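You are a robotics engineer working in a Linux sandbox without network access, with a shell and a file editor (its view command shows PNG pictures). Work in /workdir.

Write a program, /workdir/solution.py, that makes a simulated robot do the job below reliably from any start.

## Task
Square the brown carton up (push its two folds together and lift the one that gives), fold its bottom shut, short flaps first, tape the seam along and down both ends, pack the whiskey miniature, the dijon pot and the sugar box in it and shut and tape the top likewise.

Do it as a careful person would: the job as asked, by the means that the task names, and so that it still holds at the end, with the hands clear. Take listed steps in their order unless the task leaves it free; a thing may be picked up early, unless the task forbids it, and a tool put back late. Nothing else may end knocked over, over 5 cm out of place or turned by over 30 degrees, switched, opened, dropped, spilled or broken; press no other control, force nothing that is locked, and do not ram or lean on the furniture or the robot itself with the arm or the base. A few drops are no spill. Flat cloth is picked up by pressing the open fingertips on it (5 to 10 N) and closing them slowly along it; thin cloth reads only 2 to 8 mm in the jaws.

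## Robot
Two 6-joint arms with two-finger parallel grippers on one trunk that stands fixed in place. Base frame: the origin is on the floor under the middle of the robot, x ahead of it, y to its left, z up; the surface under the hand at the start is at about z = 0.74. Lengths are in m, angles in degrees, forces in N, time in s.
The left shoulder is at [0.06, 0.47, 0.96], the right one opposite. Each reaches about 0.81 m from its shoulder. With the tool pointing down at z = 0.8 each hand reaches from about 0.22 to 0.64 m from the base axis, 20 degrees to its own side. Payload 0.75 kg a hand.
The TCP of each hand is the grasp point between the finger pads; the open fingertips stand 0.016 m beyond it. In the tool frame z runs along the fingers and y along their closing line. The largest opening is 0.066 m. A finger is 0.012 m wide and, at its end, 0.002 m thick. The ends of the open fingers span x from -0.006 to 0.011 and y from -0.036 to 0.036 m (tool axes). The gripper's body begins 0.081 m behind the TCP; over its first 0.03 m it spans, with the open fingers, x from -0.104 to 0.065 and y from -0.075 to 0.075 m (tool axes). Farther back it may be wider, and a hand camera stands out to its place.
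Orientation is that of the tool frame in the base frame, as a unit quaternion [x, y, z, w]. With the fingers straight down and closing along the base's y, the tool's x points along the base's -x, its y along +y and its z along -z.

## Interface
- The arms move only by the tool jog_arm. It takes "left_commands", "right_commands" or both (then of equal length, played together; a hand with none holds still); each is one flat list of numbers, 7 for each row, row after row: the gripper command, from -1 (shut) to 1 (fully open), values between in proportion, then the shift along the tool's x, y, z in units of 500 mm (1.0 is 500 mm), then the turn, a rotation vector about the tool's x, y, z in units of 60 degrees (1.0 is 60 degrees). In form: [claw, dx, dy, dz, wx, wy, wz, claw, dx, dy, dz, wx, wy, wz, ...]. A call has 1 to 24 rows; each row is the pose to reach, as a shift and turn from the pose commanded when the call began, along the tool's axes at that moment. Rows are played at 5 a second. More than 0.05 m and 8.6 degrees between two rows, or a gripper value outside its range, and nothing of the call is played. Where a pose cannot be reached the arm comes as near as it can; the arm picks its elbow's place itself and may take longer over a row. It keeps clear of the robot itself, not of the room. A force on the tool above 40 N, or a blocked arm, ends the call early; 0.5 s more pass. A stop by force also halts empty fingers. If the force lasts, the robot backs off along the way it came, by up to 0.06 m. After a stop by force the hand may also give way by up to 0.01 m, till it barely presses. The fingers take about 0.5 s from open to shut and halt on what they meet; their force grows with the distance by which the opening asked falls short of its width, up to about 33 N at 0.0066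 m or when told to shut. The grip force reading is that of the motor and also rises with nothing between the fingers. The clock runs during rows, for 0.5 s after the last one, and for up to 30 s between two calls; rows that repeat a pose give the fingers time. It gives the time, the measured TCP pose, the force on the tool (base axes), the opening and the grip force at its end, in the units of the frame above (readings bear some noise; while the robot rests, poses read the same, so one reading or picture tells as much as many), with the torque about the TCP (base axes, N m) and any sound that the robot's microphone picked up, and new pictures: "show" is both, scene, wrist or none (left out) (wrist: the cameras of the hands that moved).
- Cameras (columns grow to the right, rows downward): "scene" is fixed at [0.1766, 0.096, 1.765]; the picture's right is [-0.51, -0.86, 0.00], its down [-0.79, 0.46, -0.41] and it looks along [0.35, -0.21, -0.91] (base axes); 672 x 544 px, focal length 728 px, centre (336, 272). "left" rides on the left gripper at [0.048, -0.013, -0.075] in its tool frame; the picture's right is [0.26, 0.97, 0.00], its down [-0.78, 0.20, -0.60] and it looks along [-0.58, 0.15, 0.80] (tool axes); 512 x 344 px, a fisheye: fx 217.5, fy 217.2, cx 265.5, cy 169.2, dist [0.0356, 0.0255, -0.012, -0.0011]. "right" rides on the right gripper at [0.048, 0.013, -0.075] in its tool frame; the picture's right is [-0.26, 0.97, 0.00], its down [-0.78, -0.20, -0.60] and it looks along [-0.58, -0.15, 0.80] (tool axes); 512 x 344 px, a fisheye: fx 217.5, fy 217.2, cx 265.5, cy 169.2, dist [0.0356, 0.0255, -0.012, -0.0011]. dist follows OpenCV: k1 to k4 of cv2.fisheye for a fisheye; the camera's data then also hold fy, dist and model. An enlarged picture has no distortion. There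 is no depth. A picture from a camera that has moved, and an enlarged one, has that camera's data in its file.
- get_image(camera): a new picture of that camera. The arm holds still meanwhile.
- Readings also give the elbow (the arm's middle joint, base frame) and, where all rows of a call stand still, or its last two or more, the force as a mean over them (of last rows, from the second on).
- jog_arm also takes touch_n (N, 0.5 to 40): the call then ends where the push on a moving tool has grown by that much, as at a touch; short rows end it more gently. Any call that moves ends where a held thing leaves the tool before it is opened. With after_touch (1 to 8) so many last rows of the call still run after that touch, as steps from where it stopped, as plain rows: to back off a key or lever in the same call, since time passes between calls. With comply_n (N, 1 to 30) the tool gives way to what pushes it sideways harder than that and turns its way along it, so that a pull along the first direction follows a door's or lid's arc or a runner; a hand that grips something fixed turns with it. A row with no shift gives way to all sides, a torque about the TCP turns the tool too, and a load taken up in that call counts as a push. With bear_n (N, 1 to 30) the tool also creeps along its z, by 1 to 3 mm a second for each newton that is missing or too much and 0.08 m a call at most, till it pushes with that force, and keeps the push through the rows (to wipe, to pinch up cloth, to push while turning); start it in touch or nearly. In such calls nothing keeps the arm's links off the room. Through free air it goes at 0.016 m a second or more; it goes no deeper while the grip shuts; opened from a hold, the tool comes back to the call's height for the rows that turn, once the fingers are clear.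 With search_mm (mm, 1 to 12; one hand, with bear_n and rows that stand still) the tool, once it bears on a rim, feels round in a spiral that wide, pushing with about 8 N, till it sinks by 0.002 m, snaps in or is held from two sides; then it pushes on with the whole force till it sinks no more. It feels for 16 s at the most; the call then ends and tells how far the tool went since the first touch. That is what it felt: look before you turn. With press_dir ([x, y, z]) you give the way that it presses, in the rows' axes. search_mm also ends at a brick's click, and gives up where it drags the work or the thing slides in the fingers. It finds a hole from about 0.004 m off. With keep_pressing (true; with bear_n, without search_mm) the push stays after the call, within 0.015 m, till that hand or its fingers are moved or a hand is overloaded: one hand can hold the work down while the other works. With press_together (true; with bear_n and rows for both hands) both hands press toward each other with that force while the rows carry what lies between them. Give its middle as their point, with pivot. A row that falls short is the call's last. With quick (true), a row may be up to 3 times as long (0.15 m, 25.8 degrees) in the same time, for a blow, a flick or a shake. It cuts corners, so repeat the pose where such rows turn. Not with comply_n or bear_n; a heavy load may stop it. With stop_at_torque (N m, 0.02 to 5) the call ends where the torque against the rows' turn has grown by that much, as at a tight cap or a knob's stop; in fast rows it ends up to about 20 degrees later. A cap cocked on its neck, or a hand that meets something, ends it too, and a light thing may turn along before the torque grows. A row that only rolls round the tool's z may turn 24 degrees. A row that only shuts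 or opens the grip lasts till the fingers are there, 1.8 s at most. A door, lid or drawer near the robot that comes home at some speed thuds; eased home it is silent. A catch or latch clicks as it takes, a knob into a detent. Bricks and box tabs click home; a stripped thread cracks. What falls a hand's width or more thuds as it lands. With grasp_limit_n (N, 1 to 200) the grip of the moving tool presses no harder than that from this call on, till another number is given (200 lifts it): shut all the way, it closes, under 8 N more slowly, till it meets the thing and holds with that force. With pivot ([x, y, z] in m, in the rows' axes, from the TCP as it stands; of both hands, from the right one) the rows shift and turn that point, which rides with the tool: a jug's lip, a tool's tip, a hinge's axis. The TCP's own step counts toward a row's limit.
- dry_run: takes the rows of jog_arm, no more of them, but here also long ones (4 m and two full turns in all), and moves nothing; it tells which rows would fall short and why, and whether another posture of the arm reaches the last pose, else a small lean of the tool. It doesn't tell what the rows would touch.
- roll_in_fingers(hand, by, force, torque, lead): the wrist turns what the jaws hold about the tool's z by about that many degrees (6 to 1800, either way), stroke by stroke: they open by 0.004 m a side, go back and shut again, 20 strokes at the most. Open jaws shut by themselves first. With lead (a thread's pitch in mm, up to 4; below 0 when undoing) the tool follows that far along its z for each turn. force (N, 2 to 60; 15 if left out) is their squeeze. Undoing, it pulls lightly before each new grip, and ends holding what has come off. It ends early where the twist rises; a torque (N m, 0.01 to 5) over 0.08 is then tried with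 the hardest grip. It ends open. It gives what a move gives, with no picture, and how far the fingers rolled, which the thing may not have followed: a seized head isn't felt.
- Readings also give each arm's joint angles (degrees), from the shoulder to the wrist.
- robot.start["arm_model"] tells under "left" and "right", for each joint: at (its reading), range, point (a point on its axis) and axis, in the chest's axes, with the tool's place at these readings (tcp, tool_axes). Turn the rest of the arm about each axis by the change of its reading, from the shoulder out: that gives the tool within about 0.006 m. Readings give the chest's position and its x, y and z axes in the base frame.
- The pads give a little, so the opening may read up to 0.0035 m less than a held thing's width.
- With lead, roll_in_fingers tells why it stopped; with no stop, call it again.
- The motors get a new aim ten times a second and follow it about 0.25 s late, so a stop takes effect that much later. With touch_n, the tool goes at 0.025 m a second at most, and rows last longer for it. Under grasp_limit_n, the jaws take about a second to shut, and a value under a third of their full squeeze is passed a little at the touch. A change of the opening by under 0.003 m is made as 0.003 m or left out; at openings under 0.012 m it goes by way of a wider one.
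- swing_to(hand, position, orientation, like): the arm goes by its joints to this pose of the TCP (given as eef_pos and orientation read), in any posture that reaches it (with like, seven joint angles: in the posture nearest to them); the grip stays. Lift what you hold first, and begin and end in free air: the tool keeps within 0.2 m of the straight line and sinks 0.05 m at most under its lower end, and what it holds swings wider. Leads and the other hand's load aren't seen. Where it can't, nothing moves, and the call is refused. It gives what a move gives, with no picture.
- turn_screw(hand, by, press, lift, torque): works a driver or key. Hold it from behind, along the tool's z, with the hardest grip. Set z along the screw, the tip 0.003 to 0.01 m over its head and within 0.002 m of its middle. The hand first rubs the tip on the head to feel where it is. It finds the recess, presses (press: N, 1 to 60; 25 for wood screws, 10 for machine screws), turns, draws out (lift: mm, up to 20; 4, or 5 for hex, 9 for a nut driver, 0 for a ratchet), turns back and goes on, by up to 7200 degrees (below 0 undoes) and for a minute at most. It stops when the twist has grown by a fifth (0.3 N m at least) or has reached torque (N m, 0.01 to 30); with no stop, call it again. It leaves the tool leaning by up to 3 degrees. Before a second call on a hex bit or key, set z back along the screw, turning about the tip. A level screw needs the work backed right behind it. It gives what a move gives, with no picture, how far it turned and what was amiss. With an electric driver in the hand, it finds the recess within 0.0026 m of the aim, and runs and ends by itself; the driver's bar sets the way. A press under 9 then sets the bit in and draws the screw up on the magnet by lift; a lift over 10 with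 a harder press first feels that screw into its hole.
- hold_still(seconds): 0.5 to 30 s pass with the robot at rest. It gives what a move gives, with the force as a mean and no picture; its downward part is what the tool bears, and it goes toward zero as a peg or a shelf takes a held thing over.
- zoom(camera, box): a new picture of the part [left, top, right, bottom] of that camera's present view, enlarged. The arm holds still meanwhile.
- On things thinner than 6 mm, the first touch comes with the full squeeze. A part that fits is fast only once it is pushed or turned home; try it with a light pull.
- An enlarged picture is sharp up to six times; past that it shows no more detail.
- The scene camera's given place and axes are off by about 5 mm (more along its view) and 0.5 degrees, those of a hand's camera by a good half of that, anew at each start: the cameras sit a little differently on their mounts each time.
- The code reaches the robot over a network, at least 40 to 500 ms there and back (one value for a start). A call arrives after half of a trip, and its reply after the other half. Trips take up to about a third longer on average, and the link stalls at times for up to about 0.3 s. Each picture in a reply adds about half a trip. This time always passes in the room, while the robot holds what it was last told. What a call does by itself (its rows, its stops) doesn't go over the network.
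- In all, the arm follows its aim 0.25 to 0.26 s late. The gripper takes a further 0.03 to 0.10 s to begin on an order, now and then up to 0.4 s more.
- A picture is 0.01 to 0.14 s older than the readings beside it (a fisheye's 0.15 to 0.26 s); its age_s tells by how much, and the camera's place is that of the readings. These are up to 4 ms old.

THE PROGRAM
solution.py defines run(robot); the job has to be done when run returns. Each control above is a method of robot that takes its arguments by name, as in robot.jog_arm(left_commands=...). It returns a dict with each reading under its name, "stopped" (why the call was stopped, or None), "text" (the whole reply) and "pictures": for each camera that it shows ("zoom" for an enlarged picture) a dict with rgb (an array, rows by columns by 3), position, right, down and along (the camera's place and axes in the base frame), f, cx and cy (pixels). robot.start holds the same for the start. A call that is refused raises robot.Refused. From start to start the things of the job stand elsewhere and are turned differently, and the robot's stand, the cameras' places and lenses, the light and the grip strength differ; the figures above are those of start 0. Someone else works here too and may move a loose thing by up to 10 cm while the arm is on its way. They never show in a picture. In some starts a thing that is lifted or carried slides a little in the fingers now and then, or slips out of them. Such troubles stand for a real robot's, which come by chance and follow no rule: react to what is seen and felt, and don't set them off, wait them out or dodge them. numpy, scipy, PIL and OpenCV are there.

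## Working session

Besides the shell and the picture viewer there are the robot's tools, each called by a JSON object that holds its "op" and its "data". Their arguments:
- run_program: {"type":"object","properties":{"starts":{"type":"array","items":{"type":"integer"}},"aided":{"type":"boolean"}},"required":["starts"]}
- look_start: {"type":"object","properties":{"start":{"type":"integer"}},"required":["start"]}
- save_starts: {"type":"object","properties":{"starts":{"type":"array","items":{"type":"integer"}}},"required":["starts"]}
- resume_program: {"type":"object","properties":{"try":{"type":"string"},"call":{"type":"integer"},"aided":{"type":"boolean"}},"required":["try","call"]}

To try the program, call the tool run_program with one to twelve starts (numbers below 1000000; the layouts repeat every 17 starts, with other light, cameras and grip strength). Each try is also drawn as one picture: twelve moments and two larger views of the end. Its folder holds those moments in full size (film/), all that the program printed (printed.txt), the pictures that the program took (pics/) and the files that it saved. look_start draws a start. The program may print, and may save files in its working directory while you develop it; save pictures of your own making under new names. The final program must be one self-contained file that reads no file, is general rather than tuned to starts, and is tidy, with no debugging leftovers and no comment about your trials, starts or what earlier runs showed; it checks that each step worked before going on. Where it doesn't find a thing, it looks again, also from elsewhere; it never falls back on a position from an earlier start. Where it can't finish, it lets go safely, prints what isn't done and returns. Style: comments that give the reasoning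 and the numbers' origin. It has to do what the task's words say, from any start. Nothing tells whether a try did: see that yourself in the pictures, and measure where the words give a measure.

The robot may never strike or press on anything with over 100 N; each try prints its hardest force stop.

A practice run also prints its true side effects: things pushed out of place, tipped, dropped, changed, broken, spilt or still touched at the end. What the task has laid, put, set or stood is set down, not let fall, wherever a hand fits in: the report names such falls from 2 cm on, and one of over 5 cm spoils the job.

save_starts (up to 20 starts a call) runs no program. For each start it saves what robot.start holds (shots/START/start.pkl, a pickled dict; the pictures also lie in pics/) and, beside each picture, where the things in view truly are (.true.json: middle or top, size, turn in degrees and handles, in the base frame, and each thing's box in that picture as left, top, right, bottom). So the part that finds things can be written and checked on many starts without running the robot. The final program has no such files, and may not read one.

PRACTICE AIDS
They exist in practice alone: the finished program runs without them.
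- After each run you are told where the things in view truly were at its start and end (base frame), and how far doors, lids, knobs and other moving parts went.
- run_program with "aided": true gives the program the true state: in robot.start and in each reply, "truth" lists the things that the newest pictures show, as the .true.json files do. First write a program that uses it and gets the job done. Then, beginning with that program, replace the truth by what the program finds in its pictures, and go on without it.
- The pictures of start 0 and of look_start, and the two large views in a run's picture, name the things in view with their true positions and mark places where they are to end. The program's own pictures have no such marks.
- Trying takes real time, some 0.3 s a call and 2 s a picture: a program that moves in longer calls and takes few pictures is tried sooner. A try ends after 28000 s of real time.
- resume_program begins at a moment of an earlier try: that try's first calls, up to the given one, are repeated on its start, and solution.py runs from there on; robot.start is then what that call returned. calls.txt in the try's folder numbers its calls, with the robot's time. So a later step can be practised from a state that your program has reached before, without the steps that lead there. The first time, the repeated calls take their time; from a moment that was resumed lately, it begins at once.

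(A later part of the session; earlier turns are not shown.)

```bash
cd /workdir; cat dev/steps.py
```

```text
from base import *
GOODS=('whiskey miniature','dijon pot','sugar box')
def ang(b):
    for k in ('left wall','right wall'):
        if k in b.fresh: return b.fresh[k]['now']
def clear_true(b):
    names=sorted(GOODS,key=lambda n:-b.truth[n]['centre'][1])
    for n,dest in zip(names,([0.36,0.6],[0.46,0.58],[0.42,0.48])):
        t=b.truth[n]; p=np.array(t['centre']); rad=unit([*(p-SHOULDER['left'])[:2],0]); y=np.cross(Z,rad)
        if n=='sugar box':
            y2=rot(Z,t['yaw'])@Y; y=y2*np.sign(y2@y)
        r=np.hypot(*(p-SHOULDER['left'])[:2]); R=aim(-Z,y); tilt=np.clip((r-0.5)/0.2*55,0,40)
        if n=='sugar box': tilt*=np.sign(-R[:,0]@rad)
        R=rot(y,-tilt)@R
        P=pose([p[0],p[1],t['foot_top_z'][0]+0.04],R)
        b.go(left=shift(P,[0,0,0.12]),gl=1); b.reach(left=P); b.go(gl=-1,hold=3)
        b.by(left=[0,0,0.1])
        a=np.degrees(np.arctan2(dest[1]-.47,dest[0]-.06)-np.arctan2(rad[1],rad[0]))
        Q=pose([*dest,0.782],rot(Z,a)@R)
        b.go(left=shift(Q,[0,0,0.1])); b.go(left=Q,step=0.015); b.go(gl=1,hold=2); b.by(left=[0,0,0.12])
def touch(b,h,d=0.03,n=6):
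    b.by(**{h:[0,0,-0.004]},step=0.004)
    return b.by(**{h:[0,0,-d]},step=0.003,touch_n=n)
def drag_true(b,to):
    c=np.array(b.truth['back wall']['centre'])
    RR=rot(X,20)@DOWN
    p=np.array([c[0],c[1]+0.1,0.765])
    b.go(right=tip(p+[0,0,0.05],RR),gr=-1); b.go(right=tip(p+[0,0,0.015],RR)); touch(b,'right'); b.by(right=[0,0,-0.001])
    b.by(right=[to[0]-c[0],to[1]-0.14-c[1],0],step=0.015); b.by(right=[0,0,0.06],show='wrist')
def square_true(b,hh=0.008,push=0.055):
    c=np.array(b.truth['back wall']['centre']); x=c[0]; A=c[1]+0.24; C=c[1]-0.1
    L=lambda y,z,t=35: tip([x,y,z],rot(X,-t)@DOWN)
    R=lambda y,z,t=35: tip([x,y,z],rot(X,t)@DOWN)
    b.go(left=L(A+0.012,0.85),right=R(C-0.015,0.85),gl=-1,gr=-1)
    b.reach(left=L(A+0.012,0.775),right=R(C-0.015,0.775))
    z={}
    for h,F in (('left',L),('right',R)):
        touch(b,h); z[h]=0.752+b.at(h)[2,3]-F(0,0.752)[2,3]
    print(z)
    b.go(left=L(A+0.012,z['left']-0.001))
    zr=z['right']+hh; y0=C-0.005
    b.reach(right=R(y0-0.01,zr+0.004)); b.reach(right=R(y0,zr))
    b.go(right=R(C+push,zr),step=0.006,show='wrist'); print(ang(b),b.force('right').round(0),b.truth['back wall']['centre'])
    b.by(right=[0,0,0.022],step=0.004,show='wrist'); print('lift',ang(b),b.force('right').round(0))
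    def arc(th):
        o=np.interp(th,[10,30],[push,0.04])
        return R(C+o+0.14*(1-np.cos(np.radians(th))),zr-0.003+0.14*np.sin(np.radians(th)),np.interp(th,[20,80],[35,45]))
    for th in (20,35,60,80):
        b.go(right=arc(th),step=0.008,show='wrist'); print(th,ang(b),b.force('right').round(0))
    la=lambda f: L(A+0.012-0.2*(1-np.cos(np.radians(f))),z['left']+0.2*np.sin(np.radians(f)),np.interp(f,[0,20],[35,45]))
    for f in (10,25,35,42,46):
        b.go(left=la(f),right=arc(min(88,80+f/3)),step=0.008,show='wrist'); print(f,ang(b),b.force('left').round(0),b.force('right').round(0))
    b.go(left=[la(f) for f in (40,30,20,10)],step=0.008,show='wrist'); print(ang(b))
    b.go(left=shift(la(2),[0,0.005,0]),right=shift(arc(84),[0,-0.01,0]),step=0.008,show='wrist'); print(ang(b))
    b.by(left=[0,0.04,0.02],right=[0,-0.04,0.02],step=0.008,show='both'); print('free',ang(b),b.truth['back wall']['centre'],b.truth['left wall']['centre'])
def chk(h,Ts,tag='',near=None):
    qs=[]; Ts=seq(Ts); P=[Ts[0]]
    for A,B in zip(Ts,Ts[1:]): P+=[blend(A,B,t) for t in np.linspace(0,1,9)[1:]]
    for T in P:
        q=ik(h,T,near)
        if q is None: print(tag,h,'OUT',T[:3,3].round(3)); return
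        qs.append(q); near=q
    qs=np.array(qs); bad=((qs<LO)|(qs>HI)).any()
    print(tag,h,'LIMIT' if bad else 'ok',' '.join(f'{a:.0f}..{b:.0f}' for a,b in zip(qs.min(0),qs.max(0))))
def box_true(b):
    """carton frame: origin in the middle of the walls, x along the long walls (to the left wall), y front->back wall, z bottom->top"""
    T=b.fresh; g=lambda k:np.array(T[k]['centre'])
    walls={'left':'left wall','right':'right wall','back':'back wall','front':'brown carton'}
    have={k:g(v) for k,v in walls.items() if v in T}
    if 'left' in have and 'right' in have: c=(have['left']+have['right'])/2; ex=unit(have['left']-have['right'])
    else: c=ex=None
    ez=None
    for k in ('left wall','right wall','back wall'):
        if k in T: ez=-np.array(T[k]['axis'])
    if c is None:
        f=[v for k,v in T.items() if k.startswith(('back ','front ')) and 'flap' in k]
        if not f or ez is None: return None
        s={'back bottom':-1,'front bottom':1,'back top':1,'front top':-1}[f[0]['name'][13:-5]]
        ex=s*np.array(f[0]['axis']); ey=np.cross(ez,ex)
        c=np.mean([have[k]-o for k,o in (('left',0.1018*ex),('right',-0.1018*ex),('back',0.0718*ey),('front',-0.0718*ey)) if k in have],0)
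    ez=unit(ez-ex*(ez@ex)); return pose(c,np.column_stack([ex,np.cross(ez,ex),ez]))
def hold_pose(h,c,roll,tilt,gap_,yaw=0):
    """open fingertips on the carton's end walls; roll turns about y"""
    s=-SGN[h]
    R=rot(Y,roll)@rot(X,-s*-tilt)@aim(-s*Y,s*X)
    T=tip(np.asarray(c)+s*gap_*Y,R)
    return about(T,c,Z,yaw)
def stand_true(b,to):
    b.look('wrist'); B=box_true(b); c=B[:3,3]; print(B.round(3))
    H=lambda c,r,t,g: {h:hold_pose(h,c,r,t,g) for h in SIDES}
    b.by(left=[0,0.03,0.1],right=[0,-0.03,0.0],gl=1,gr=-1)
    b.go(**H(c+[0,0,0.05],0,30,0.16))
    b.reach(**H(c,0,12,0.125))
    b.go(**H(c,0,12,0.095),step=0.004,show='both'); b.show('left'); b.show('right'); print(b.angles())
    to=np.array([*to,0.873])
    W=[H(p,r,t,0.095) for p,r,t in ((c+[0,0,0.03],0,8),(to+[0,0,0.05],0,0),(to+[0,0,0.05],30,0),(to+[0,0,0.05],60,0),(to+[0,0,0.05],90,0),(to+[0,0,0.01],90,0))]
    b.go(**{h:[w[h] for w in W] for h in SIDES},step=0.012,show='both'); b.show('left'); b.show('right'); print(b.angles(),box_true(b).round(3))
    b.go(**H(to-[0,0,0.002],90,0,0.095),step=0.004)
    b.go(**H(to,90,0,0.14),step=0.008,show='both'); print(b.angles(),box_true(b).round(3))
def short_true(b,B,tops=(135,),r=0.048):
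    up=Z; ex=B[:3,0]; rim=B[:3,3]+Z*0.047
    def F(h,a,off=0.006):
        s=-SGN[h]; out=s*ex*np.sign(ex[1]); ax=np.cross(out,Z)   # turning up about ax goes inward
        piv=rim+out*0.100; Rf=rot(ax,a)
        t=np.interp(a,[0,45,90,135],[70,55,40,35])
        z=-(np.cos(np.radians(t))*Z+np.sin(np.radians(t))*out); R=aim(z,ax)
        if R[2,0]<0: R=aim(z,-ax)
        return tip(piv+Rf@(r*Z+off*out),R)
    return F
def flap_pose(B,out,half,hz,a,off=0.006,r=0.048,along=0.0,tilts=(70,55,40,35)):
    out=unit(out); ax=np.cross(out,Z); piv=B[:3,3]+Z*hz+out*half+along*ax
    t=np.interp(a,[0,45,90,135],tilts)
    z=-(np.cos(np.radians(t))*Z+np.sin(np.radians(t))*out); R=aim(z,ax)
    if R[2,0]<0: R=aim(z,-ax)
    return tip(piv+rot(ax,a)@(r*Z+off*out),R)
def flat(v): return unit([v[0],v[1],0])
def toward(v,d): v=flat(v); return v*np.sign(v@d)
def yaw_true(b,to):
    b.look('wrist'); B=box_true(b); c=B[:3,3]; out=toward(B[:3,1],-X)
    P=pose(c+out*0.0718+Z*(0.051+0.05),aim(-Z,-out))
    a=np.degrees(np.arctan2(-1,0)-np.arctan2(out[1],out[0]))%360
    Q=shift(about(P,c,Z,a),[to[0]-c[0],to[1]-c[1],0.002])
    chk('right',[b.want['right'],shift(P,[0,0,0.05]),P,Q],near=b.q('right'))
    b.by(left=[0,0.1,0.05],right=[0,0,0.08])
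    b.go(right=shift(P,[0,0,0.05]),gr=1); b.reach(right=P); b.go(gr=-1,hold=2)
    b.go(right=[shift(about(P,c,Z,a*t),[(to[0]-c[0])*t,(to[1]-c[1])*t,0.003]) for t in np.linspace(0,1,7)],step=0.012)
    b.go(gr=0.5,hold=2); b.by(right=[0,0,0.05],show='wrist'); print(b.angles(),box_true(b).round(3))
GRIP=pose([-0.200,0.0345,-0.003],DOWN)
def gun_pose(nose,th,ph):
    R=rot(Z,-ph)@rot(Y,th); t=np.radians(th)
    return pose([nose[0],nose[1],0.752+0.029*np.cos(t)+0.011*np.sin(t)],R)
def gun_take(b):
    b.go(right=pose([0.40,-0.45,0.95],DOWN),gr=1,show='wrist')
    c=np.array(b.truth['red tape gun']['centre']); n=c[:2]+[0.1425,-0.0515]
    P=gun_pose(n,0,0)@GRIP
    b.go(right=shift(P,[0,0,0.06]),gr=0.4); b.reach(right=P); b.go(gr=-1,hold=3,show='wrist'); gun_true(b,P=True)
    m=np.array([0.42,n[1]]); k=np.array([0.42,max(n[1],-0.52)])
    W=[(n,t,0) for t in (5,10,20,30,40)]+[(m,40,0)]+[(m,40,p) for p in range(10,91,10)]+[(k,40,90)]+[(k,t,90) for t in range(45,91,5)]
    W=[gun_pose(*w)@GRIP for w in W]; chk('right',W,near=b.q('right'))
    for a,z in ((0,5),(5,6),(6,15),(15,26)):
        b.go(right=W[a:z],step=0.015,show='wrist'); gun_true(b,P=True)
    b.by(right=[0,0,0.1],show='both'); gun_true(b,P=True); b.show('right')
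    return W
class Tape:
    def __init__(s,b,Tg=None):
        s.b=b; B=box_true(b); s.c=B[:3,3]; s.ex=toward(B[:3,0],X); s.ey=np.cross(Z,s.ex)
        s.Tg=inv(pose([-0.196,-0.029,-0.009],DOWN)) if Tg is None else Tg
        s.R0=np.column_stack([-Z,s.ex,-s.ey])
    def P(s,u,w,psi,v=0): return pose(s.c+s.ex*u+s.ey*v+Z*(0.053+w),rot(s.ey,-psi)@s.R0)@s.Tg
    def rep(s,tag):
        b=s.b; g=gun_true(b); B=box_true(b); hd=b.last['text'].count('rip')
        if g is None: print(tag,'no gun'); return
        c=s.c if B is None else B[:3,3]
        d=g[:3,3]-c; a=b.at('right'); a=a@inv(s.Tg)
        print(tag,np.round([d@s.ex,d@s.ey,d[2]-0.053],3),'psi',round(np.degrees(np.arctan2(g[:3,0]@s.ex,-g[2,0]))),round(np.degrees(np.arctan2(a[:3,0]@s.ex,-a[2,0]))),'F',b.force('right').round(0),'o',b.opening('right'),'box',(1000*(c-s.c)).round(0))
def view(b,h,eye,c,half=100):
    eye=np.asarray(eye,float); z=unit(c-eye); R=aim(z,np.cross(Z,z))
    if R[2,0]<0: R=R@rot(Z,180)
    R=R@rot(Y,50); T=pose(eye-R@[0.048,0,-0.075],R)
    b.go(**{h:T},show='wrist'); p=b.last['pictures'][h]; u=project(p,c)
    b.call('zoom',camera=h,box=[float(v) for v in (max(0,u[0]-half),max(0,u[1]-half*.7),min(512,u[0]+half),min(344,u[1]+half*.7))])
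def view(b,h,eye,c,half=70,via=None):
    eye=np.asarray(eye,float); z=unit(c-eye); R0=aim(z,np.cross(Z,z))
    if R0[2,0]<0: R0=R0@rot(Z,180)
    R=R0@rot(Y,15); T=pose(eye-R@[0.048,0,-0.075],R)
    q=ik(h,T,flip=0)
    if via is not None: b.go(**{h:pose(via,b.want[h][:3,:3])})
    b.swing(h,shift(T,[0,0,0.05]),like=q); b.go(**{h:T},show='wrist'); p=b.last['pictures'][h]; u=project(p,c)
    b.call('zoom',camera=h,box=[float(v) for v in (max(0,u[0]-half),max(0,u[1]-half*.7),min(512,u[0]+half),min(344,u[1]+half*.7))])
def inspect(b,c,ex):
    ey=np.cross(Z,ex)
    b.by(left=[0,0.06,0.08],gl=1)
    view(b,'left',c-ex*0.21+ey*0.12+Z*0.09,c-ex*0.1+Z*0.03,55)
    b.by(left=[0,0.08,0.12])
    view(b,'left',c+ex*0.17+ey*0.17+Z*0.07,c+ex*0.1+Z*0.03,45)
def gun_back(b,n):
    m=np.array([0.42,n[1]]); k=np.array([0.42,max(n[1],-0.52)])
    W=[(n,t,0) for t in (0,5,10,20,30,40)]+[(m,40,0)]+[(m,40,p) for p in range(10,91,10)]+[(k,40,90)]+[(k,t,90) for t in range(45,91,5)]
    W=[shift(gun_pose(*w)@GRIP,[0,0,0.004]) for w in W][::-1]
    b.go(right=shift(W[0],[0,0,0.12])); b.go(right=shift(W[0],[0,0,0.03]),show='wrist'); gun_true(b,P=True)
    for a,z in ((0,11),(11,21),(21,22),(22,27)):
        b.go(right=W[a:z],step=0.015,show='wrist'); gun_true(b,P=True); print(b.force('right').round(0))
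    b.go(gr=0.4,hold=3); b.by(right=[0,0,0.1],show='both'); print(b.truth['red tape gun'])
def flip_true(b,to,half=0.0735,sq=0.005):
    b.look('both'); B=box_true(b); c=B[:3,3]; print(B.round(3)); yaw=np.degrees(np.arctan(B[1,0]/B[0,0]))
    g0=c-Z*0.02
    H=lambda c,r,t,g,y=0: {h:hold_pose(h,c,180-r,-t,g,y) for h in SIDES}
    P=H(g0+[0,0,0.06],0,20,0.16,yaw)
    for h in SIDES: b.swing(h,P[h],like=ik(h,P[h],flip=0))
    b.go(gl=1,gr=-1)
    b.reach(**H(g0,0,12,half+0.02,yaw))
    b.go(**H(g0,0,12,half-sq,yaw),step=0.004,show='both'); b.show('left'); b.show('right'); print(b.angles())
    up=np.array([*to,0.925]); end=np.array([*to,0.825])
    W=[H(g0+[0,0,0.03],0,12,half-sq,yaw),H(up,0,0,half-sq)]+[H(up,r,0,half-sq) for r in range(30,181,30)]+[H(end+[0,0,0.02],180,-12,half-sq)]
    for h in SIDES: chk(h,[w[h] for w in W],near=b.q(h))
    for a,z in ((0,2),(2,5),(5,8),(8,9)):
        b.go(**{h:[w[h] for w in W[a:z]] for h in SIDES},step=0.012,show='both'); b.show('left'); b.show('right'); print(box_true(b)[:3,2:].T.round(3))
    b.go(**H(end-[0,0,0.002],180,-12,half-sq),step=0.004)
    b.go(**H(end,180,-14,half+0.04),step=0.008,show='both'); print(b.angles(),box_true(b).round(3))

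def out_pose(B,out,half,hz,a,r=0.05,lean=None,along=0.0,off=0.006):
    """shut fingertip on the inner face of a flap that is bent outward by a"""
    out=unit(out); ax=np.cross(out,Z); piv=B[:3,3]+Z*hz+out*half+along*ax
    R=aim(-Z,ax if lean is None else lean[0])
    if lean is not None: R=lean[1]@R
    return tip(piv+rot(ax,-a)@(r*Z-off*out),R)
def Bnow(b):
    b.look('both'); B=box_true(b); ex=toward(B[:3,0],X); return pose(B[:3,3],np.column_stack([ex,np.cross(Z,ex),Z]))
def rep(b,tag=''):
    B=box_true(b); print(tag,' '.join(a for a in b.angles().split() if 'T=' in a),None if B is None else f"{B[:3,3].round(3)} yaw {np.degrees(np.arctan(B[1,0]/B[0,0])):.1f} tilt {np.degrees(np.arccos(abs(B[2,2]))):.1f}")
def splay_true(b,to):
    B=Bnow(b); G=tip([0.02,-0.0718,0.0505-0.012],aim(-Z,Y))
    b.by(left=[0,0.05,0.03])
    b.go(right=shift(B@G,[0,0,0.11]),gr=0.5); b.reach(right=B@G); b.go(gr=-1,hold=2)
    B=pose([*to,B[2,3]]); b.go(right=shift(B@G,[0,0,-0.001]),step=0.01,show='both'); rep(b,'placed')
    F=lambda a,off=0.006: out_pose(B,-X,0.1018,0.0465,a,lean=(X,rot(X,-20)),off=off)
    b.go(left=shift(F(0,0.02),[0,0,0.07])); b.reach(left=F(0,0.02))
    for a in (0,30,60,85):
        b.go(left=F(a),step=0.008,show='wrist'); rep(b,a)
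    b.by(left=[0,0,0.06],show='wrist'); rep(b,'free')
    b.go(gr=0.5,hold=2); b.by(right=[0,0,0.12]); B=Bnow(b); ey=B[:3,1]
    H=lambda a,off=0.006: {h:out_pose(B,-SGN[h]*ey,0.0718,0.0505,a,lean=(-SGN[h]*X,rot(X,SGN[h]*25)),off=off) for h in SIDES}
    b.go(**{h:shift(T,[0,0,0.07]) for h,T in H(0,0.022).items()},gr=-1); b.reach(**H(0,0.022))
    for a in (0,30,60,90):
        b.go(**H(a),step=0.008,show='wrist'); rep(b,a)
    b.by(left=[0,0,0.07],right=[0,0,0.07],show='both'); rep(b,'free')
def pack_true(b):
    B=Bnow(b); b.by(right=[0,-0.15,0.03]); b.by(left=[0,0.1,0.05])
    b.go(left=pose([0.38,0.55,1.0],rot(Z,-90)@DOWN),gl=1,show='wrist')
    for n,slot,hh in (('sugar box',(0.0,0.0),0.06),('dijon pot',(-0.058,-0.034),0.052),('whiskey miniature',(-0.06,0.038),0.045)):
        t=b.truth[n]; p=np.array(t['centre']); R=rot(X,-8)@rot(Z,-90)@DOWN; print(n,p,t['yaw'],R[:,0].round(1))
        Rp=R
        if n=='sugar box':
            y2=rot(Z,t['yaw'])@Y; Rp=rot(Z,(t['yaw']-90+90)%180-90)@R
        P=pose([p[0],p[1],t['foot_top_z'][0]+hh],Rp)
        b.go(left=shift(P,[0,0,0.1]),gl=1); b.reach(left=P); b.go(gl=-1,hold=3); w=b.opening('left'); print(w)
        Q=B@pose([*slot,0],R); Q[2,3]=0.760+hh
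        up=lambda T:pose([*T[:2,3],1.02],T[:3,:3])
        chk('left',[up(P),up(Q),Q],near=b.q('left'))
        b.go(left=[up(P),up(Q)]); b.reach(left=shift(Q,[0,0,0.1])); b.go(left=shift(Q,[0,0,0.012]),step=0.015); b.go(left=Q,step=0.004,show='both'); b.show('left'); rep(b); print(b.truth[n]['centre'],b.truth[n]['tilt'])
        b.go(gl=min(1,(w+0.012)/0.033-1),hold=2); b.go(left=up(Q),step=0.015,show='both'); rep(b); print(b.truth[n]['centre'],b.truth[n]['tilt'])
FOLD=[(0.075,0.018),(0.05,0.03),(0.025,0.043),(0.006,0.048),(-0.019,0.046),(-0.037,0.035),(-0.046,0.017),(-0.048,0.002)]
def open_pose(h,B,out,o,u,op,back,side):
    """leading fingertip at (o,u) from the hinge; closing line along out"""
    ex=B[:3,0]; piv=B[:3,3]+Z*0.0465+out*0.1018
    R=rot(B[:3,1],-back)@rot(ex,SGN[h]*side)@aim(-Z,-SGN[h]*ex)
    d=R[:,1]*np.sign(R[:,1]@out)
    return tip(piv+out*o+Z*u+d*op/2,R)
def close_true(b):
    B=Bnow(b); ex,ey=B[:3,0],B[:3,1]
    far=lambda o,u,op=0.058,back=0: open_pose('left',B,ex,o,u,op,back,25)
    near=lambda o,u,op=0.04,back=0: open_pose('right',B,-ex,o,u,op,back,25)
    Wn=[near(o,u,back=k) for (o,u),k in zip(FOLD,(15,15,15,15,12,8,4,0))]
    Wf=[far(min(o,0.012),max(u,0.045) if o>0 else u,back=k) for (o,u),k in zip(FOLD,(25,25,25,25,18,10,4,0))]
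    chk('left',[shift(Wf[0],[0,0,0.06])]+Wf,near=b.q('left')); chk('right',Wn,near=b.q('right'))
    b.go(left=shift(Wf[0],[0,0.03,0.06]),right=shift(Wn[0],[0,-0.05,0.07]),gl=0.058/0.033-1,gr=0.04/0.033-1)
    b.reach(left=Wf[0],right=Wn[0])
    for a,z in ((1,4),(4,6),(6,8)):
        b.go(left=Wf[a:z],right=Wn[a:z],step=0.008,show='both'); rep(b,z)
    b.go(left=far(-0.049,-0.022),right=near(-0.048,-0.018),step=0.005,show='both'); rep(b,'down'); b.show('right')
    for op in (0.045,0.03,0.02,0.014):
        b.go(left=far(0.008-op,-0.022,op),gl=op/0.033-1,hold=2,show='wrist'); rep(b,op)
    b.go(left=far(0.012-0.05,-0.022,0.05),gl=0.5,hold=1); b.by(left=[0,0.02,0.08],step=0.01,show='both'); rep(b,'free')
    F=lambda h,o,u: tip(B[:3,3]+Z*(0.0505+u)-SGN[h]*ey*(0.0718+o)-ex*0.0,flap_pose(B,-SGN[h]*ey,0,0,max(0,np.degrees(np.arctan2(-o,u))))[:3,:3])
    W=[F('left',*p) for p in FOLD+[(-0.048,-0.01)]]
    b.by(left=[-0.05,0.15,0.02],gl=-1); b.go(left=shift(W[0],[0,0.02,0.05])); b.reach(left=W[0])
    for a,z in ((1,4),(4,6),(6,9)):
        b.go(left=W[a:z],step=0.008,show='both'); rep(b,z)
    b.by(right=[0,-0.02,0.05],step=0.01); b.by(right=[0.03,-0.15,0.03],gr=-1,show='both'); rep(b,'r off')
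    V=[F('right',*p) for p in FOLD+[(-0.048,-0.01)]]
    b.go(right=shift(V[0],[0,-0.02,0.05])); b.reach(right=V[0])
    for a,z in ((1,4),(4,6),(6,9)):
        b.go(right=V[a:z],step=0.008,show='both'); rep(b,z)
    b.go(left=W[3:-1][::-1],right=V[3:-1][::-1],step=0.012,show='both'); rep(b,'free'); b.by(left=[0,0.05,0.05],right=[0,-0.05,0.05])
```

```bash
cd /workdir; cat dev/base.py; cat dev/vt.py; cat last.sh lastpics.sh mont.py
```

```text
import re, os, sys, time, json, pickle
import numpy as np, cv2
from scipy.spatial.transform import Rotation as Rot
np.set_printoptions(precision=4, suppress=True, linewidth=170)
X,Y,Z=np.eye(3)
def unit(v):
    v=np.asarray(v,float); return v/np.linalg.norm(v)
def pose(p,R=np.eye(3)):
    T=np.eye(4); T[:3,:3]=R; T[:3,3]=p; return T
def rot(axis,deg):
    x,y,z=unit(axis); K=np.array([[0,-z,y],[z,0,-x],[-y,x,0]]); a=np.radians(deg)
    return np.eye(3)+np.sin(a)*K+(1-np.cos(a))*K@K
def inv(T):
    return pose(-T[:3,:3].T@T[:3,3],T[:3,:3].T)
def aim(z,y):
    """tool axes: fingers along z, closing line as near to y as can be"""
    z=unit(z); x=unit(np.cross(y,z)); return np.column_stack([x,np.cross(z,x),z])
def shift(T,d):
    return pose(T[:3,3]+np.asarray(d,float),T[:3,:3])
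def about(T,point,axis,deg):
    R=rot(axis,deg); point=np.asarray(point,float); return pose(point+R@(T[:3,3]-point),R@T[:3,:3])
def put(T,P): return np.asarray(P,float)@T[:3,:3].T+T[:3,3]
def rv(R): return np.degrees(Rot.from_matrix(R).as_rotvec())
def blend(A,B,t):
    return pose(A[:3,3]+(B[:3,3]-A[:3,3])*t, A[:3,:3]@Rot.from_rotvec(np.radians(rv(A[:3,:3].T@B[:3,:3]))*t).as_matrix())
def gap(A,B):
    return np.linalg.norm(A[:3,3]-B[:3,3]), np.linalg.norm(rv(A[:3,:3].T@B[:3,:3]))
def tip(p,R): return pose(np.asarray(p,float)-0.016*R[:,2],R)
DOWN=aim(-Z,Y)
SIDES=('left','right')
SGN={'left':-1.0,'right':1.0}
SHOULDER={'left':np.array([0.06,0.47,0.96]),'right':np.array([0.06,-0.47,0.96])}
L1,L2,L3,OFF=0.3058,0.300,0.200,11.23
LO=np.array([-175,-104,2,-175,-105,-175.]); HI=np.array([175,70,178,175,126,175.])
def fk(h,q,parts=False):
    s=SGN[h]; A=rot(Z,s*q[0])
    e=SHOULDER[h]+A@rot(Y,q[1]+OFF)@Z*L1
    F=A@rot(Y,q[1]+q[2]); w=e+F@Z*L2
    G=F@rot(Z,s*q[3]); R=G@rot(Y,q[4])@rot(Z,s*q[5])
    T=pose(w+R@Z*L3,R)
    return (T,e,w,A,F,G) if parts else T
def ik(h,T,near=None,flip=None):
    s=SGN[h]; w=T[:3,3]-L3*T[:3,2]-SHOULDER[h]
    az=np.degrees(np.arctan2(w[1],w[0])); r=np.hypot(w[0],w[1]); d=np.linalg.norm(w)
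    if d>L1+L2-1e-4: return None
    th=np.degrees(np.arctan2(r,w[2]))
    a=np.degrees(np.arccos((L1**2+d*d-L2**2)/(2*L1*d))); b=np.degrees(np.arccos((L2**2+d*d-L1**2)/(2*L2*d)))
    q2=th-a-OFF; q4=th+b-q2
    M=(rot(Z,az)@rot(Y,q2+q4)).T@T[:3,:3]
    q6=np.degrees(np.arctan2(np.hypot(M[0,2],M[1,2]),M[2,2]))
    q5=np.degrees(np.arctan2(M[1,2],M[0,2])); q7=np.degrees(np.arctan2(M[2,1],-M[2,0]))
    wrap=lambda v:(v+180)%360-180
    sols=[np.array([s*az,q2,q4,s*q5,q6,s*q7]),np.array([s*az,q2,q4,s*wrap(q5+180),-q6,s*wrap(q7+180)])]
    if flip is not None: return sols[flip]
    if near is None: return sols[0]
    for q in sols: q[[3,5]]=near[[3,5]]+wrap(q[[3,5]]-near[[3,5]])
    return min(sols,key=lambda q:np.abs(q-near).sum())
def band(h,q):
    """middle and half width of reading minus command"""
    s=SGN[h]; T,e,w,A,F,G=fk(h,q,True); c=w+0.09*T[:3,2]
    ax=[s*Z,A@Y,A@Y,s*F@Z,G@Y,s*T[:3,2]]; pt=[SHOULDER[h],SHOULDER[h],e,w,w,w]
    tau=np.array([sum(m*ax[j]@np.cross(P-pt[j],-Z) for P,k,m in ((e,1,8.8),(w,2,6.9),(c,4,7.8)) if j<=k) for j in range(6)])
    return np.array([0,0.18,-0.12,0.03,0,0])+np.array([0,0.142,0.125,0.45,0.45,0])*tau, np.array([0.19,0.58,0.3,0.24,0.24,0.18])+np.array([0,0.068,0.035,0,0,0])*np.abs(tau)
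def seq(w): return [w] if isinstance(w,np.ndarray) and w.ndim==2 else list(w)
class Bot:
    def __init__(s,robot):
        s.r=robot; s.last=robot.start; s.n=0; s.mem={}
        s.cmd={h:s.slack(h) for h in SIDES}; s.want={h:s.at(h) for h in SIDES}
        s.side={h:np.zeros(6) for h in SIDES}; s.trim={h:np.zeros(6) for h in SIDES}
        s.grip={h:float(np.clip(s.last[h+'_opening']/0.033-1,-1,1)) for h in SIDES}
        s.truth={}
        s.note(robot.start)
    def note(s,r):
        if 'left_eef_pos' in r: s.last=r
        s.fresh={t['name'].replace('brown carton ',''):t for t in r.get('truth',[])}
        s.truth.update(s.fresh)
        return r
    def call(s,name,**kw):
        s.n+=1
        return s.note(getattr(s.r,name)(**kw))
    def at(s,h):
        return pose(s.last[h+'_eef_pos'],Rot.from_quat(s.last[h+'_orientation']).as_matrix())
    def force(s,h): return np.array(s.last[h+'_force'])
    def opening(s,h): return s.last[h+'_opening']
    def q(s,h): return np.array(s.last[h+'_joint angles'])[[0,1,3,4,5,6]]
    def slack(s,h):
        q=ik(h,s.at(h),s.q(h))
        if q is None: q=s.q(h)
        return fk(h,q-band(h,q)[0])
    def tau(s,h):
        sg=SGN[h]; T,e,w,A,F,G=fk(h,s.q(h),True)
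        ax=[sg*Z,A@Y,A@Y,sg*F@Z,G@Y,sg*T[:3,2]]; pt=[SHOULDER[h],SHOULDER[h],e,w,w,w]
        return np.array([ax[j]@(np.cross(T[:3,3]-pt[j],s.force(h))+s.last[h+'_torque']) for j in range(6)])
    def anchor(s,h):
        s.want[h]=s.at(h); q=ik(h,s.want[h],s.q(h)); qc=ik(h,s.cmd[h],s.q(h))
        if q is None or qc is None: return
        mid,half=band(h,q); e=q-qc
        s.side[h]=np.clip((mid-e)/half,-1,1)
        s.trim[h]=np.clip(e-(mid-half*s.side[h]),-1.5,1.5)
    def swing(s,h,T,like=None):
        kw={} if like is None else dict(like=[float(v) for v in np.insert(like,2,0)])
        r=s.call('swing_to',hand=h,position=T[:3,3].tolist(),orientation=Rot.from_matrix(T[:3,:3]).as_quat().tolist(),**kw)
        s.cmd[h]=T.copy(); s.anchor(h); return r
    def lead(s,h,wants):
        out=[]; qp=ik(h,s.want[h],s.q(h)); side=s.side[h]; trim=s.trim[h]
        if qp is None: qp=s.q(h)
        for T in wants:
            q=ik(h,T,qp)
            if q is None: out.append((T,T,side,trim)); continue
            side=np.clip(side+(q-qp)/0.12,-1,1); trim=trim*np.exp(-np.abs(q-qp)/8); mid,half=band(h,q)
            out.append((fk(h,q-(mid-half*side+trim)),T,side,trim)); qp=q
        return out
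    def go(s,left=None,right=None,gl=None,gr=None,step=0.028,turn=5.5,hold=0,**kw):
        way={h:seq(w) for h,w in (('left',left),('right',right)) if w is not None}
        for h,g in (('left',gl),('right',gr)):
            if g is not None:
                s.grip[h]=g; way.setdefault(h,[s.want[h]])
        n=max(len(w) for w in way.values())
        for h in way: way[h]=[s.want[h]]+way[h]+[way[h][-1]]*(n-len(way[h]))
        rows={h:[] for h in way}
        for i in range(n):
            k=1
            for h,w in way.items():
                d,a=gap(w[i],w[i+1]); k=max(k,int(np.ceil(d/step-1e-6)),int(np.ceil(a/turn-1e-6)))
            for h,w in way.items(): rows[h]+=[blend(w[i],w[i+1],(j+1)/k) for j in range(k)]
        for h in rows: rows[h]=s.lead(h,rows[h]+[rows[h][-1]]*hold)
        i=0
        while i<len(next(iter(rows.values()))):
            prev={h:(rows[h][i-1] if i else (s.cmd[h],s.want[h])) for h in rows}
            if any(d>0.048 or a>8.3 for d,a in (gap(prev[h][0],rows[h][i][0]) for h in rows)):
                for h in rows: rows[h].insert(i,(blend(prev[h][0],rows[h][i][0],.5),blend(prev[h][1],rows[h][i][1],.5),*rows[h][i][2:]))
            else: i+=1
        N=i; show=kw.pop('show',None)
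        parts=int(np.ceil(N/24)); size=int(np.ceil(N/parts))
        for a in range(0,N,size):
            args=dict(kw)
            for h in rows:
                flat=[]
                for T,*_ in rows[h][a:a+size]:
                    D=inv(s.cmd[h])@T
                    flat+=[s.grip[h],*(D[:3,3]/0.5),*(rv(D[:3,:3])/60)]
                args[h+'_commands']=[float(v) for v in flat]
            if show and a+size>=N: args['show']=show
            r=s.call('jog_arm',**args)
            if r['stopped']:
                if 'as was asked' not in r['stopped']: print('  stopped:',r['stopped'][11:85])
                for h in rows:
                    s.cmd[h]=s.slack(h)
                    s.anchor(h)
                return r
            extra=[l for l in r['text'].split('\n') if not l.startswith(('left_','right_','time_s','chest','left joints allow','right joints allow','stops so far'))]
            if extra: print('  >>',extra)
            for h in rows:
                s.cmd[h],s.want[h],s.side[h],s.trim[h]=rows[h][min(N,a+size)-1]
                if h+' hand out of reach' in r['text']: s.cmd[h]=s.want[h]=s.at(h); s.side[h]=s.trim[h]=np.zeros(6); return r
        return r
    def by(s,left=None,right=None,**kw):
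        return s.go(**{h:shift(s.want[h],d) for h,d in (('left',left),('right',right)) if d is not None},**kw)
    def settle(s,*hands,tol=0.0015,n=3,**kw):
        goal={h:s.want[h] for h in hands}
        for i in range(n):
            way={h:T for h,T in goal.items() if gap(s.at(h),T)[0]>tol}
            if not way: return
            for h in way: s.anchor(h)
            if s.go(**way,**kw)['stopped']: return
    def reach(s,left=None,right=None,**kw):
        r=s.go(left=left,right=right,**kw)
        if not r['stopped']: s.settle(*[h for h,w in (('left',left),('right',right)) if w is not None])
    def show(s,h,tag=''):
        m=s.at(h); c=s.want[h]
        print(f'{tag} {h[0]} p={m[:3,3].round(3)} e={(1000*(m[:3,3]-c[:3,3])).round(0)} F={s.force(h).round(0)} o={s.opening(h)}')
    def look(s,show='both',hands=SIDES):
        return s.go(**{h:s.want[h] for h in hands},show=show)
    def pic(s,cam='scene'):
        return s.call('get_image',camera=cam)['pictures'][cam]
    def zoom(s,Xw,half,cam='scene'):
        p=s.scene0; u=project(p,Xw); h=half*p['f']/np.linalg.norm(np.asarray(Xw)-p['position'])
        return s.call('zoom',camera=cam,box=[float(max(0,u[0]-h*1.235)),float(max(0,u[1]-h)),float(min(672,u[0]+h*1.235)),float(min(544,u[1]+h))])['pictures']['zoom']
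    def angles(s):
        return ' '.join(sorted(k.replace(' flap','').replace(' bottom','B').replace(' top','T').replace(' wall','W')+f'={t["now"]:.0f}' for k,t in s.fresh.items() if 'now' in t))
    def save(s,tag):
        pickle.dump({k:v for k,v in s.__dict__.items() if k not in ('r','last','fresh')},open(f'/workdir/state/{tag}.pkl','wb'))
        print('SAVED',tag,'call',s.n,'t',s.last['time_s'])
def project(p,P):
    d=np.asarray(P,float)-p['position']; x,y,z=d@p['right'],d@p['down'],d@p['along']
    if p.get('model')=='fisheye':
        r=np.hypot(x,y); th=np.arctan2(r,z); k=p['dist']
        s=th*(1+k[0]*th**2+k[1]*th**4+k[2]*th**6+k[3]*th**8)/np.maximum(r,1e-9)
        return np.stack([p['cx']+p['f']*x*s,p['cy']+p['fy']*y*s],-1)
    return np.stack([p['cx']+p['f']*x/z,p['cy']+p['f']*y/z],-1)
def start(robot,tag=None):
    b=Bot(robot)
    if tag is None:
        b.scene0={k:v for k,v in robot.start['pictures']['scene'].items() if k!='rgb'}; return b
    t=b.truth; b.__dict__.update(pickle.load(open(f'/workdir/state/{tag}.pkl','rb'))); b.truth.update(t); return b
def rays(p,U):
    U=np.asarray(U,float); x=(U[...,0]-p['cx'])/p['f']; y=(U[...,1]-p['cy'])/p.get('fy',p['f'])
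    if p.get('model')=='fisheye':
        rd=np.hypot(x,y); th=rd.copy(); k=p['dist']
        for _ in range(8): th=rd/(1+k[0]*th**2+k[1]*th**4+k[2]*th**6+k[3]*th**8)
        s=np.sin(th)/np.maximum(rd,1e-9); x,y,z=x*s,y*s,np.cos(th)
    else: z=np.ones_like(x)
    d=x[...,None]*p['right']+y[...,None]*p['down']+z[...,None]*p['along']
    return d/np.linalg.norm(d,axis=-1,keepdims=True)
def on_plane(p,U,z):
    d=rays(p,U); return p['position']+d*((z-p['position'][2])/d[...,2])[...,None]
def loadpic(f):
    from PIL import Image
    p={k:(np.array(v) if isinstance(v,list) else v) for k,v in json.load(open(f.replace('.png','.json'))).items()}
    p['rgb']=np.array(Image.open(f).convert('RGB')); return p
def gun_true(b,h='right',P=False):
    """roller frame in the world from the truth: x to the nose, y to the blade side, z along the roller"""
    t=b.fresh.get('red tape gun')
    if t is None: return None
    c=np.array(t['centre']); d=c-np.array(t['handles'][0]); y=b.at(h)[:3,1]
    if y@d<0: y=-y
    n=unit(np.cross(d,y)); ex=rot(n,-np.degrees(np.arctan2(0.017,0.094)))@unit(d); R=np.column_stack([ex,np.cross(n,ex),n])
    G=pose(c+R@[0.1425,-0.0515,0],R)
    if P: print('   roller',G[:3,3].round(3),'nose',ex.round(2),'in tool',(inv(b.at(h))@G)[:3,3].round(3))
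    return G
import json,time,sys,glob
from PIL import Image
for f in sorted(glob.glob('/workdir/src/[ac]_*.py')): exec(open(f).read())
np.set_printoptions(precision=4,suppress=True,linewidth=170)
def loadpic(f):
    p={k:(np.array(v) if isinstance(v,list) else v) for k,v in json.load(open(f.replace('.png','.json'))).items()}
    p['rgb']=np.array(Image.open(f).convert('RGB')); return p
def overlay(pic,E,model,xs,out):
    im=pic['rgb'].copy()
    for x,col in zip(xs[::-1],((0,255,0),(255,0,255))):
        px,tg,_=wire(E,model,x)
        for u in px: cv2.circle(im,(int(round(u[0])),int(round(u[1]))),1,col,-1)
    Image.fromarray(im).save(out)
#!/bin/bash
ls -d /workdir/runs/* | sort -V | tail -${1:-1}
#!/bin/bash
# lastpics.sh n cols width [pattern]
D=${RUN:-$(/workdir/last.sh)}
python3 /workdir/mont.py /workdir/v/a.png ${2:-3} ${3:-520} $(ls $D/pics/*.png | grep -E "${4:-.}" | tail -${1:-3})
tail -1 $D/calls.txt
#!/usr/bin/env python3
"""mont.py out cols width files... : montage"""
import sys
from PIL import Image, ImageDraw
import os
out,cols,w=sys.argv[1],int(sys.argv[2]),int(sys.argv[3]); fs=sys.argv[4:]
ims=[Image.open(f).convert('RGB') for f in fs]
ims=[i.resize((w,int(i.height*w/i.width)),Image.LANCZOS) for i in ims]
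h=max(i.height for i in ims); rows=(len(ims)+cols-1)//cols
W=Image.new('RGB',(w*cols,h*rows))
for k,(i,f) in enumerate(zip(ims,fs)):
    d=ImageDraw.Draw(i); d.rectangle([0,0,7*len(os.path.basename(f)),12],fill=(0,0,0)); d.text((1,0),os.path.basename(f),fill=(255,255,0))
    W.paste(i,(w*(k%cols),h*(k//cols)))
W.save(out)
```

```bash
cd /workdir; for n in 033 034 036 037 038 042; do echo "=== $n"; cat runs/${n}_start5/solution.py | grep -v '^import\|^sys\|^from'; done; python3 - <<'E'
import json
t=json.load(open('shots/5/pics/000_scene.true.json'))
for x in t: print(x)
E
```

```text
=== 033
def run(robot):
    b=start(robot,'short')
    b.look('wrist'); B=box_true(b); c=B[:3,3]
    b.by(left=[0,0.1,0.1],right=[0,-0.03,0.08])
    for h in ('right','left'):
        out=toward(B[:3,0],-SGN[h]*Y); piv=c+out*0.1018+Z*0.047
        def P(op,dz,t=10):
            z=-(np.cos(np.radians(t))*Z+np.sin(np.radians(t))*out); R=aim(z,-SGN[h]*out)
            return tip(piv+out*(0.009-op/2*np.cos(np.radians(t)))+Z*dz,R)
        chk(h,[b.want[h],P(0.066,0.06),P(0.066,-0.025)],near=b.q(h))
        b.go(**{h:P(0.066,0.07),'g'+h[0]:1}); b.reach(**{h:P(0.066,0.04)})
        b.go(**{h:P(0.066,-0.022)},step=0.006,show='wrist'); print(b.angles(),b.force(h).round(0))
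        for op in (0.05,0.04,0.03,0.022,0.016):
            b.go(**{h:P(op,-0.022),'g'+h[0]:op/0.033-1},hold=2,show='wrist'); print(op,b.opening(h),b.last[h+'_gripper_force'],b.angles(),b.force(h).round(0))
        b.look('both')
        b.go(**{h:P(0.05,-0.022),'g'+h[0]:0.5},hold=1); b.go(**{h:P(0.05,0.05)},step=0.01,show='wrist'); print('free',b.angles(),box_true(b)[:3,3])
        b.by(**{h:out*0.15+Z*0.03})
    b.save('pinched')
=== 034
def run(robot):
    b=start(robot,'pinched')
    yaw_true(b,[0.41,-0.04])
    B=box_true(b)
    F=lambda h,a,off=0.006: flap_pose(B,toward(B[:3,1],-SGN[h]*Y),0.0718,0.051,a,off,r=0.052)
    b.by(right=[0,-0.08,0.0])
    b.go(**{h:F(h,0,0.04) for h in SIDES},gl=-1,gr=-1)
    b.reach(**{h:F(h,0,0.012) for h in SIDES})
    for top in (90,105):
        r=b.go(**{h:[F(h,a) for a in range(0,top+1,5)] for h in SIDES},step=0.008,show='both'); print(top,b.angles(),b.force('left').round(0),b.force('right').round(0))
        if r['stopped']: return
        b.go(**{h:[F(h,a) for a in range(top,5,-10)] for h in SIDES},step=0.015,show='wrist'); print('   free',b.angles(),box_true(b)[:3,3])
    B=box_true(b); c=B[:3,3]; ex=toward(B[:3,0],X)
    H=lambda dz: tip(c-ex*0.06+Z*(0.053+dz),aim(-Z*np.cos(.35)+ex*np.sin(.35),np.cross(Z,ex)))
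    b.by(left=[0,0.02,0.06],right=[0,-0.15,0.05],gl=1,gr=1)
    chk('left',[b.want['left'],H(0.07),H(0)],near=b.q('left'))
    b.reach(left=H(0.07))
    for dz in (0.03,0.01,0.003,0):
        b.go(left=H(dz),step=0.005,show='wrist'); print(dz,b.angles(),b.force('left').round(0))
    b.look('both')
    b.save('held')
=== 036
def run(robot):
    b=start(robot,'held')
    b.trim['left']=np.zeros(6)
    B=box_true(b); c=B[:3,3]; ex=toward(B[:3,0],X)
    H=lambda dz: tip(c-ex*0.065+Z*(0.053+dz),aim(-Z*np.cos(.65)+ex*np.sin(.65),np.cross(Z,ex)))
    b.reach(left=H(0.055))
    for dz in (0.02,0.005,0,-0.005):
        b.go(left=H(dz),step=0.005,show='wrist'); b.show('left'); print(dz,b.angles())
    gun_take(b)
    b.save('armed')
=== 037
def run(robot):
    b=start(robot,'armed')
    b.by(left=[0,0,-0.012],step=0.004); b.look('wrist'); print(b.angles()); b.show('left')
    B=box_true(b); c=B[:3,3]; ex=toward(B[:3,0],X); ey=np.cross(Z,ex)
    G=gun_true(b); Tg=inv(G)@b.want['right']
    R0=np.column_stack([-Z,ex,-ey])
    P=lambda u,w,psi: pose(c+ex*u+Z*(0.053+w),rot(ey,-psi)@R0)@Tg
    def rep(tag):
        g=gun_true(b); 
        if g is None: print(tag,'no gun'); return
        d=g[:3,3]-c; print(tag,np.round([d@ex,d@ey,d[2]-0.053],3),g[:3,0].round(2),b.force('right').round(0),[k for k in b.fresh if 'tape' in k],box_true(b)[:3,3].round(3) if box_true(b) is not None else '')
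    e=0.1035
    chk('right',[b.want['right'],P(e+0.04,0.05,8),P(e+0.04,-0.04,8),P(e,0.01,8),P(0,0.01,20)],near=b.q('right'))
    b.go(right=shift(P(e+0.04,0.05,8),[0,-0.15,0])); b.go(right=P(e+0.04,0.03,8)); b.go(right=P(e+0.035,-0.04,8),show='wrist'); rep('out')
    b.go(right=P(e+0.011,-0.04,8),step=0.004,show='wrist'); rep('near')
    b.go(right=P(e-0.004,-0.04,8),step=0.004,show='both'); rep('press')
    b.go(right=P(e-0.004,-0.005,8),step=0.004,show='both'); rep('up')
    b.go(right=[P(e-0.008,0.002,10),P(e-0.02,0.003,15),P(e-0.04,0.003,20)],step=0.004,show='both'); rep('edge')
    b.go(right=P(e-0.07,0.003,15),step=0.004,show='both'); rep('top'); print(b.angles())
    b.zoom(c+[0.08,0,0.05],0.1)
    print(b.last['text'][-400:])
    b.save('taping')
=== 038
def run(robot):
    b=start(robot,'taping')
    b.look('wrist'); t=Tape(b); P=t.P; e=0.1035; c,ex,ey=t.c,t.ex,t.ey
    t.rep('start')
    b.go(right=P(0.0,0.003,10),step=0.005,show='wrist'); t.rep('top')
    b.by(left=[0,0,0.04],step=0.008); b.by(left=[0,0.12,0.03],gl=-1,show='wrist'); print(b.angles()); t.rep('free')
    b.go(right=P(-0.03,0.003,10),step=0.005,show='wrist'); t.rep('top')
    H=lambda dz: tip(c+ex*0.03+ey*0.052+Z*(0.053+dz),aim(-Z*np.cos(.95)-ey*np.sin(.95),-ex)*[1,1,1])
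    H0=H
    if H(0)[2,0]<0: H=lambda dz: H0(dz)@pose([0,0,0],rot(Z,180))
    chk('left',[b.want['left'],H(0.03)],near=b.q('left'))
    b.go(left=H(0.03)); b.go(left=H(-0.012),step=0.005,show='both'); b.show('left'); t.rep('held')
    for u,w,psi in ((-0.07,0.003,15),(-0.10,0.003,20),(-0.125,0.003,30)):
        b.go(right=P(u,w,psi),step=0.005,show='wrist'); t.rep(u)
    b.look('both'); b.save('end')
=== 042
def run(robot):
    b=start(robot,'end')
    b.by(left=[0,0,-0.008],step=0.004,show='wrist'); t=Tape(b); P=t.P; e=0.1035; c,ex,ey=t.c,t.ex,t.ey
    for u,w,psi in ((-0.115,0.02,50),(-0.135,0.015,60),(-0.135,0.0,60),(-0.12,0,60),(-0.105,0,60),(-0.098,0,60),(-0.098,-0.02,60)):
        b.go(right=P(u,w,psi),step=0.004,show='wrist'); t.rep((u,w))
    b.look('both'); b.save('down')
    for u,w,psi in ((-0.115,-0.02,60),(-0.135,-0.02,60),(-0.155,-0.02,60),(-0.175,-0.02,50),(-0.195,-0.02,40),(-0.21,-0.02,30)):
        b.go(right=P(u,w,psi),step=0.006,show='wrist'); t.rep((u,w))
    b.go(right=P(-0.18,0.05,20,-0.2))
    b.by(left=[0,0.04,0.06],gl=1)
    b.zoom(c+[-0.09,0,0.03],0.07)
    view(b,'left',[0.20,0.0,0.99],c+[-0.1,0,0.03],90)
time_s
things
```

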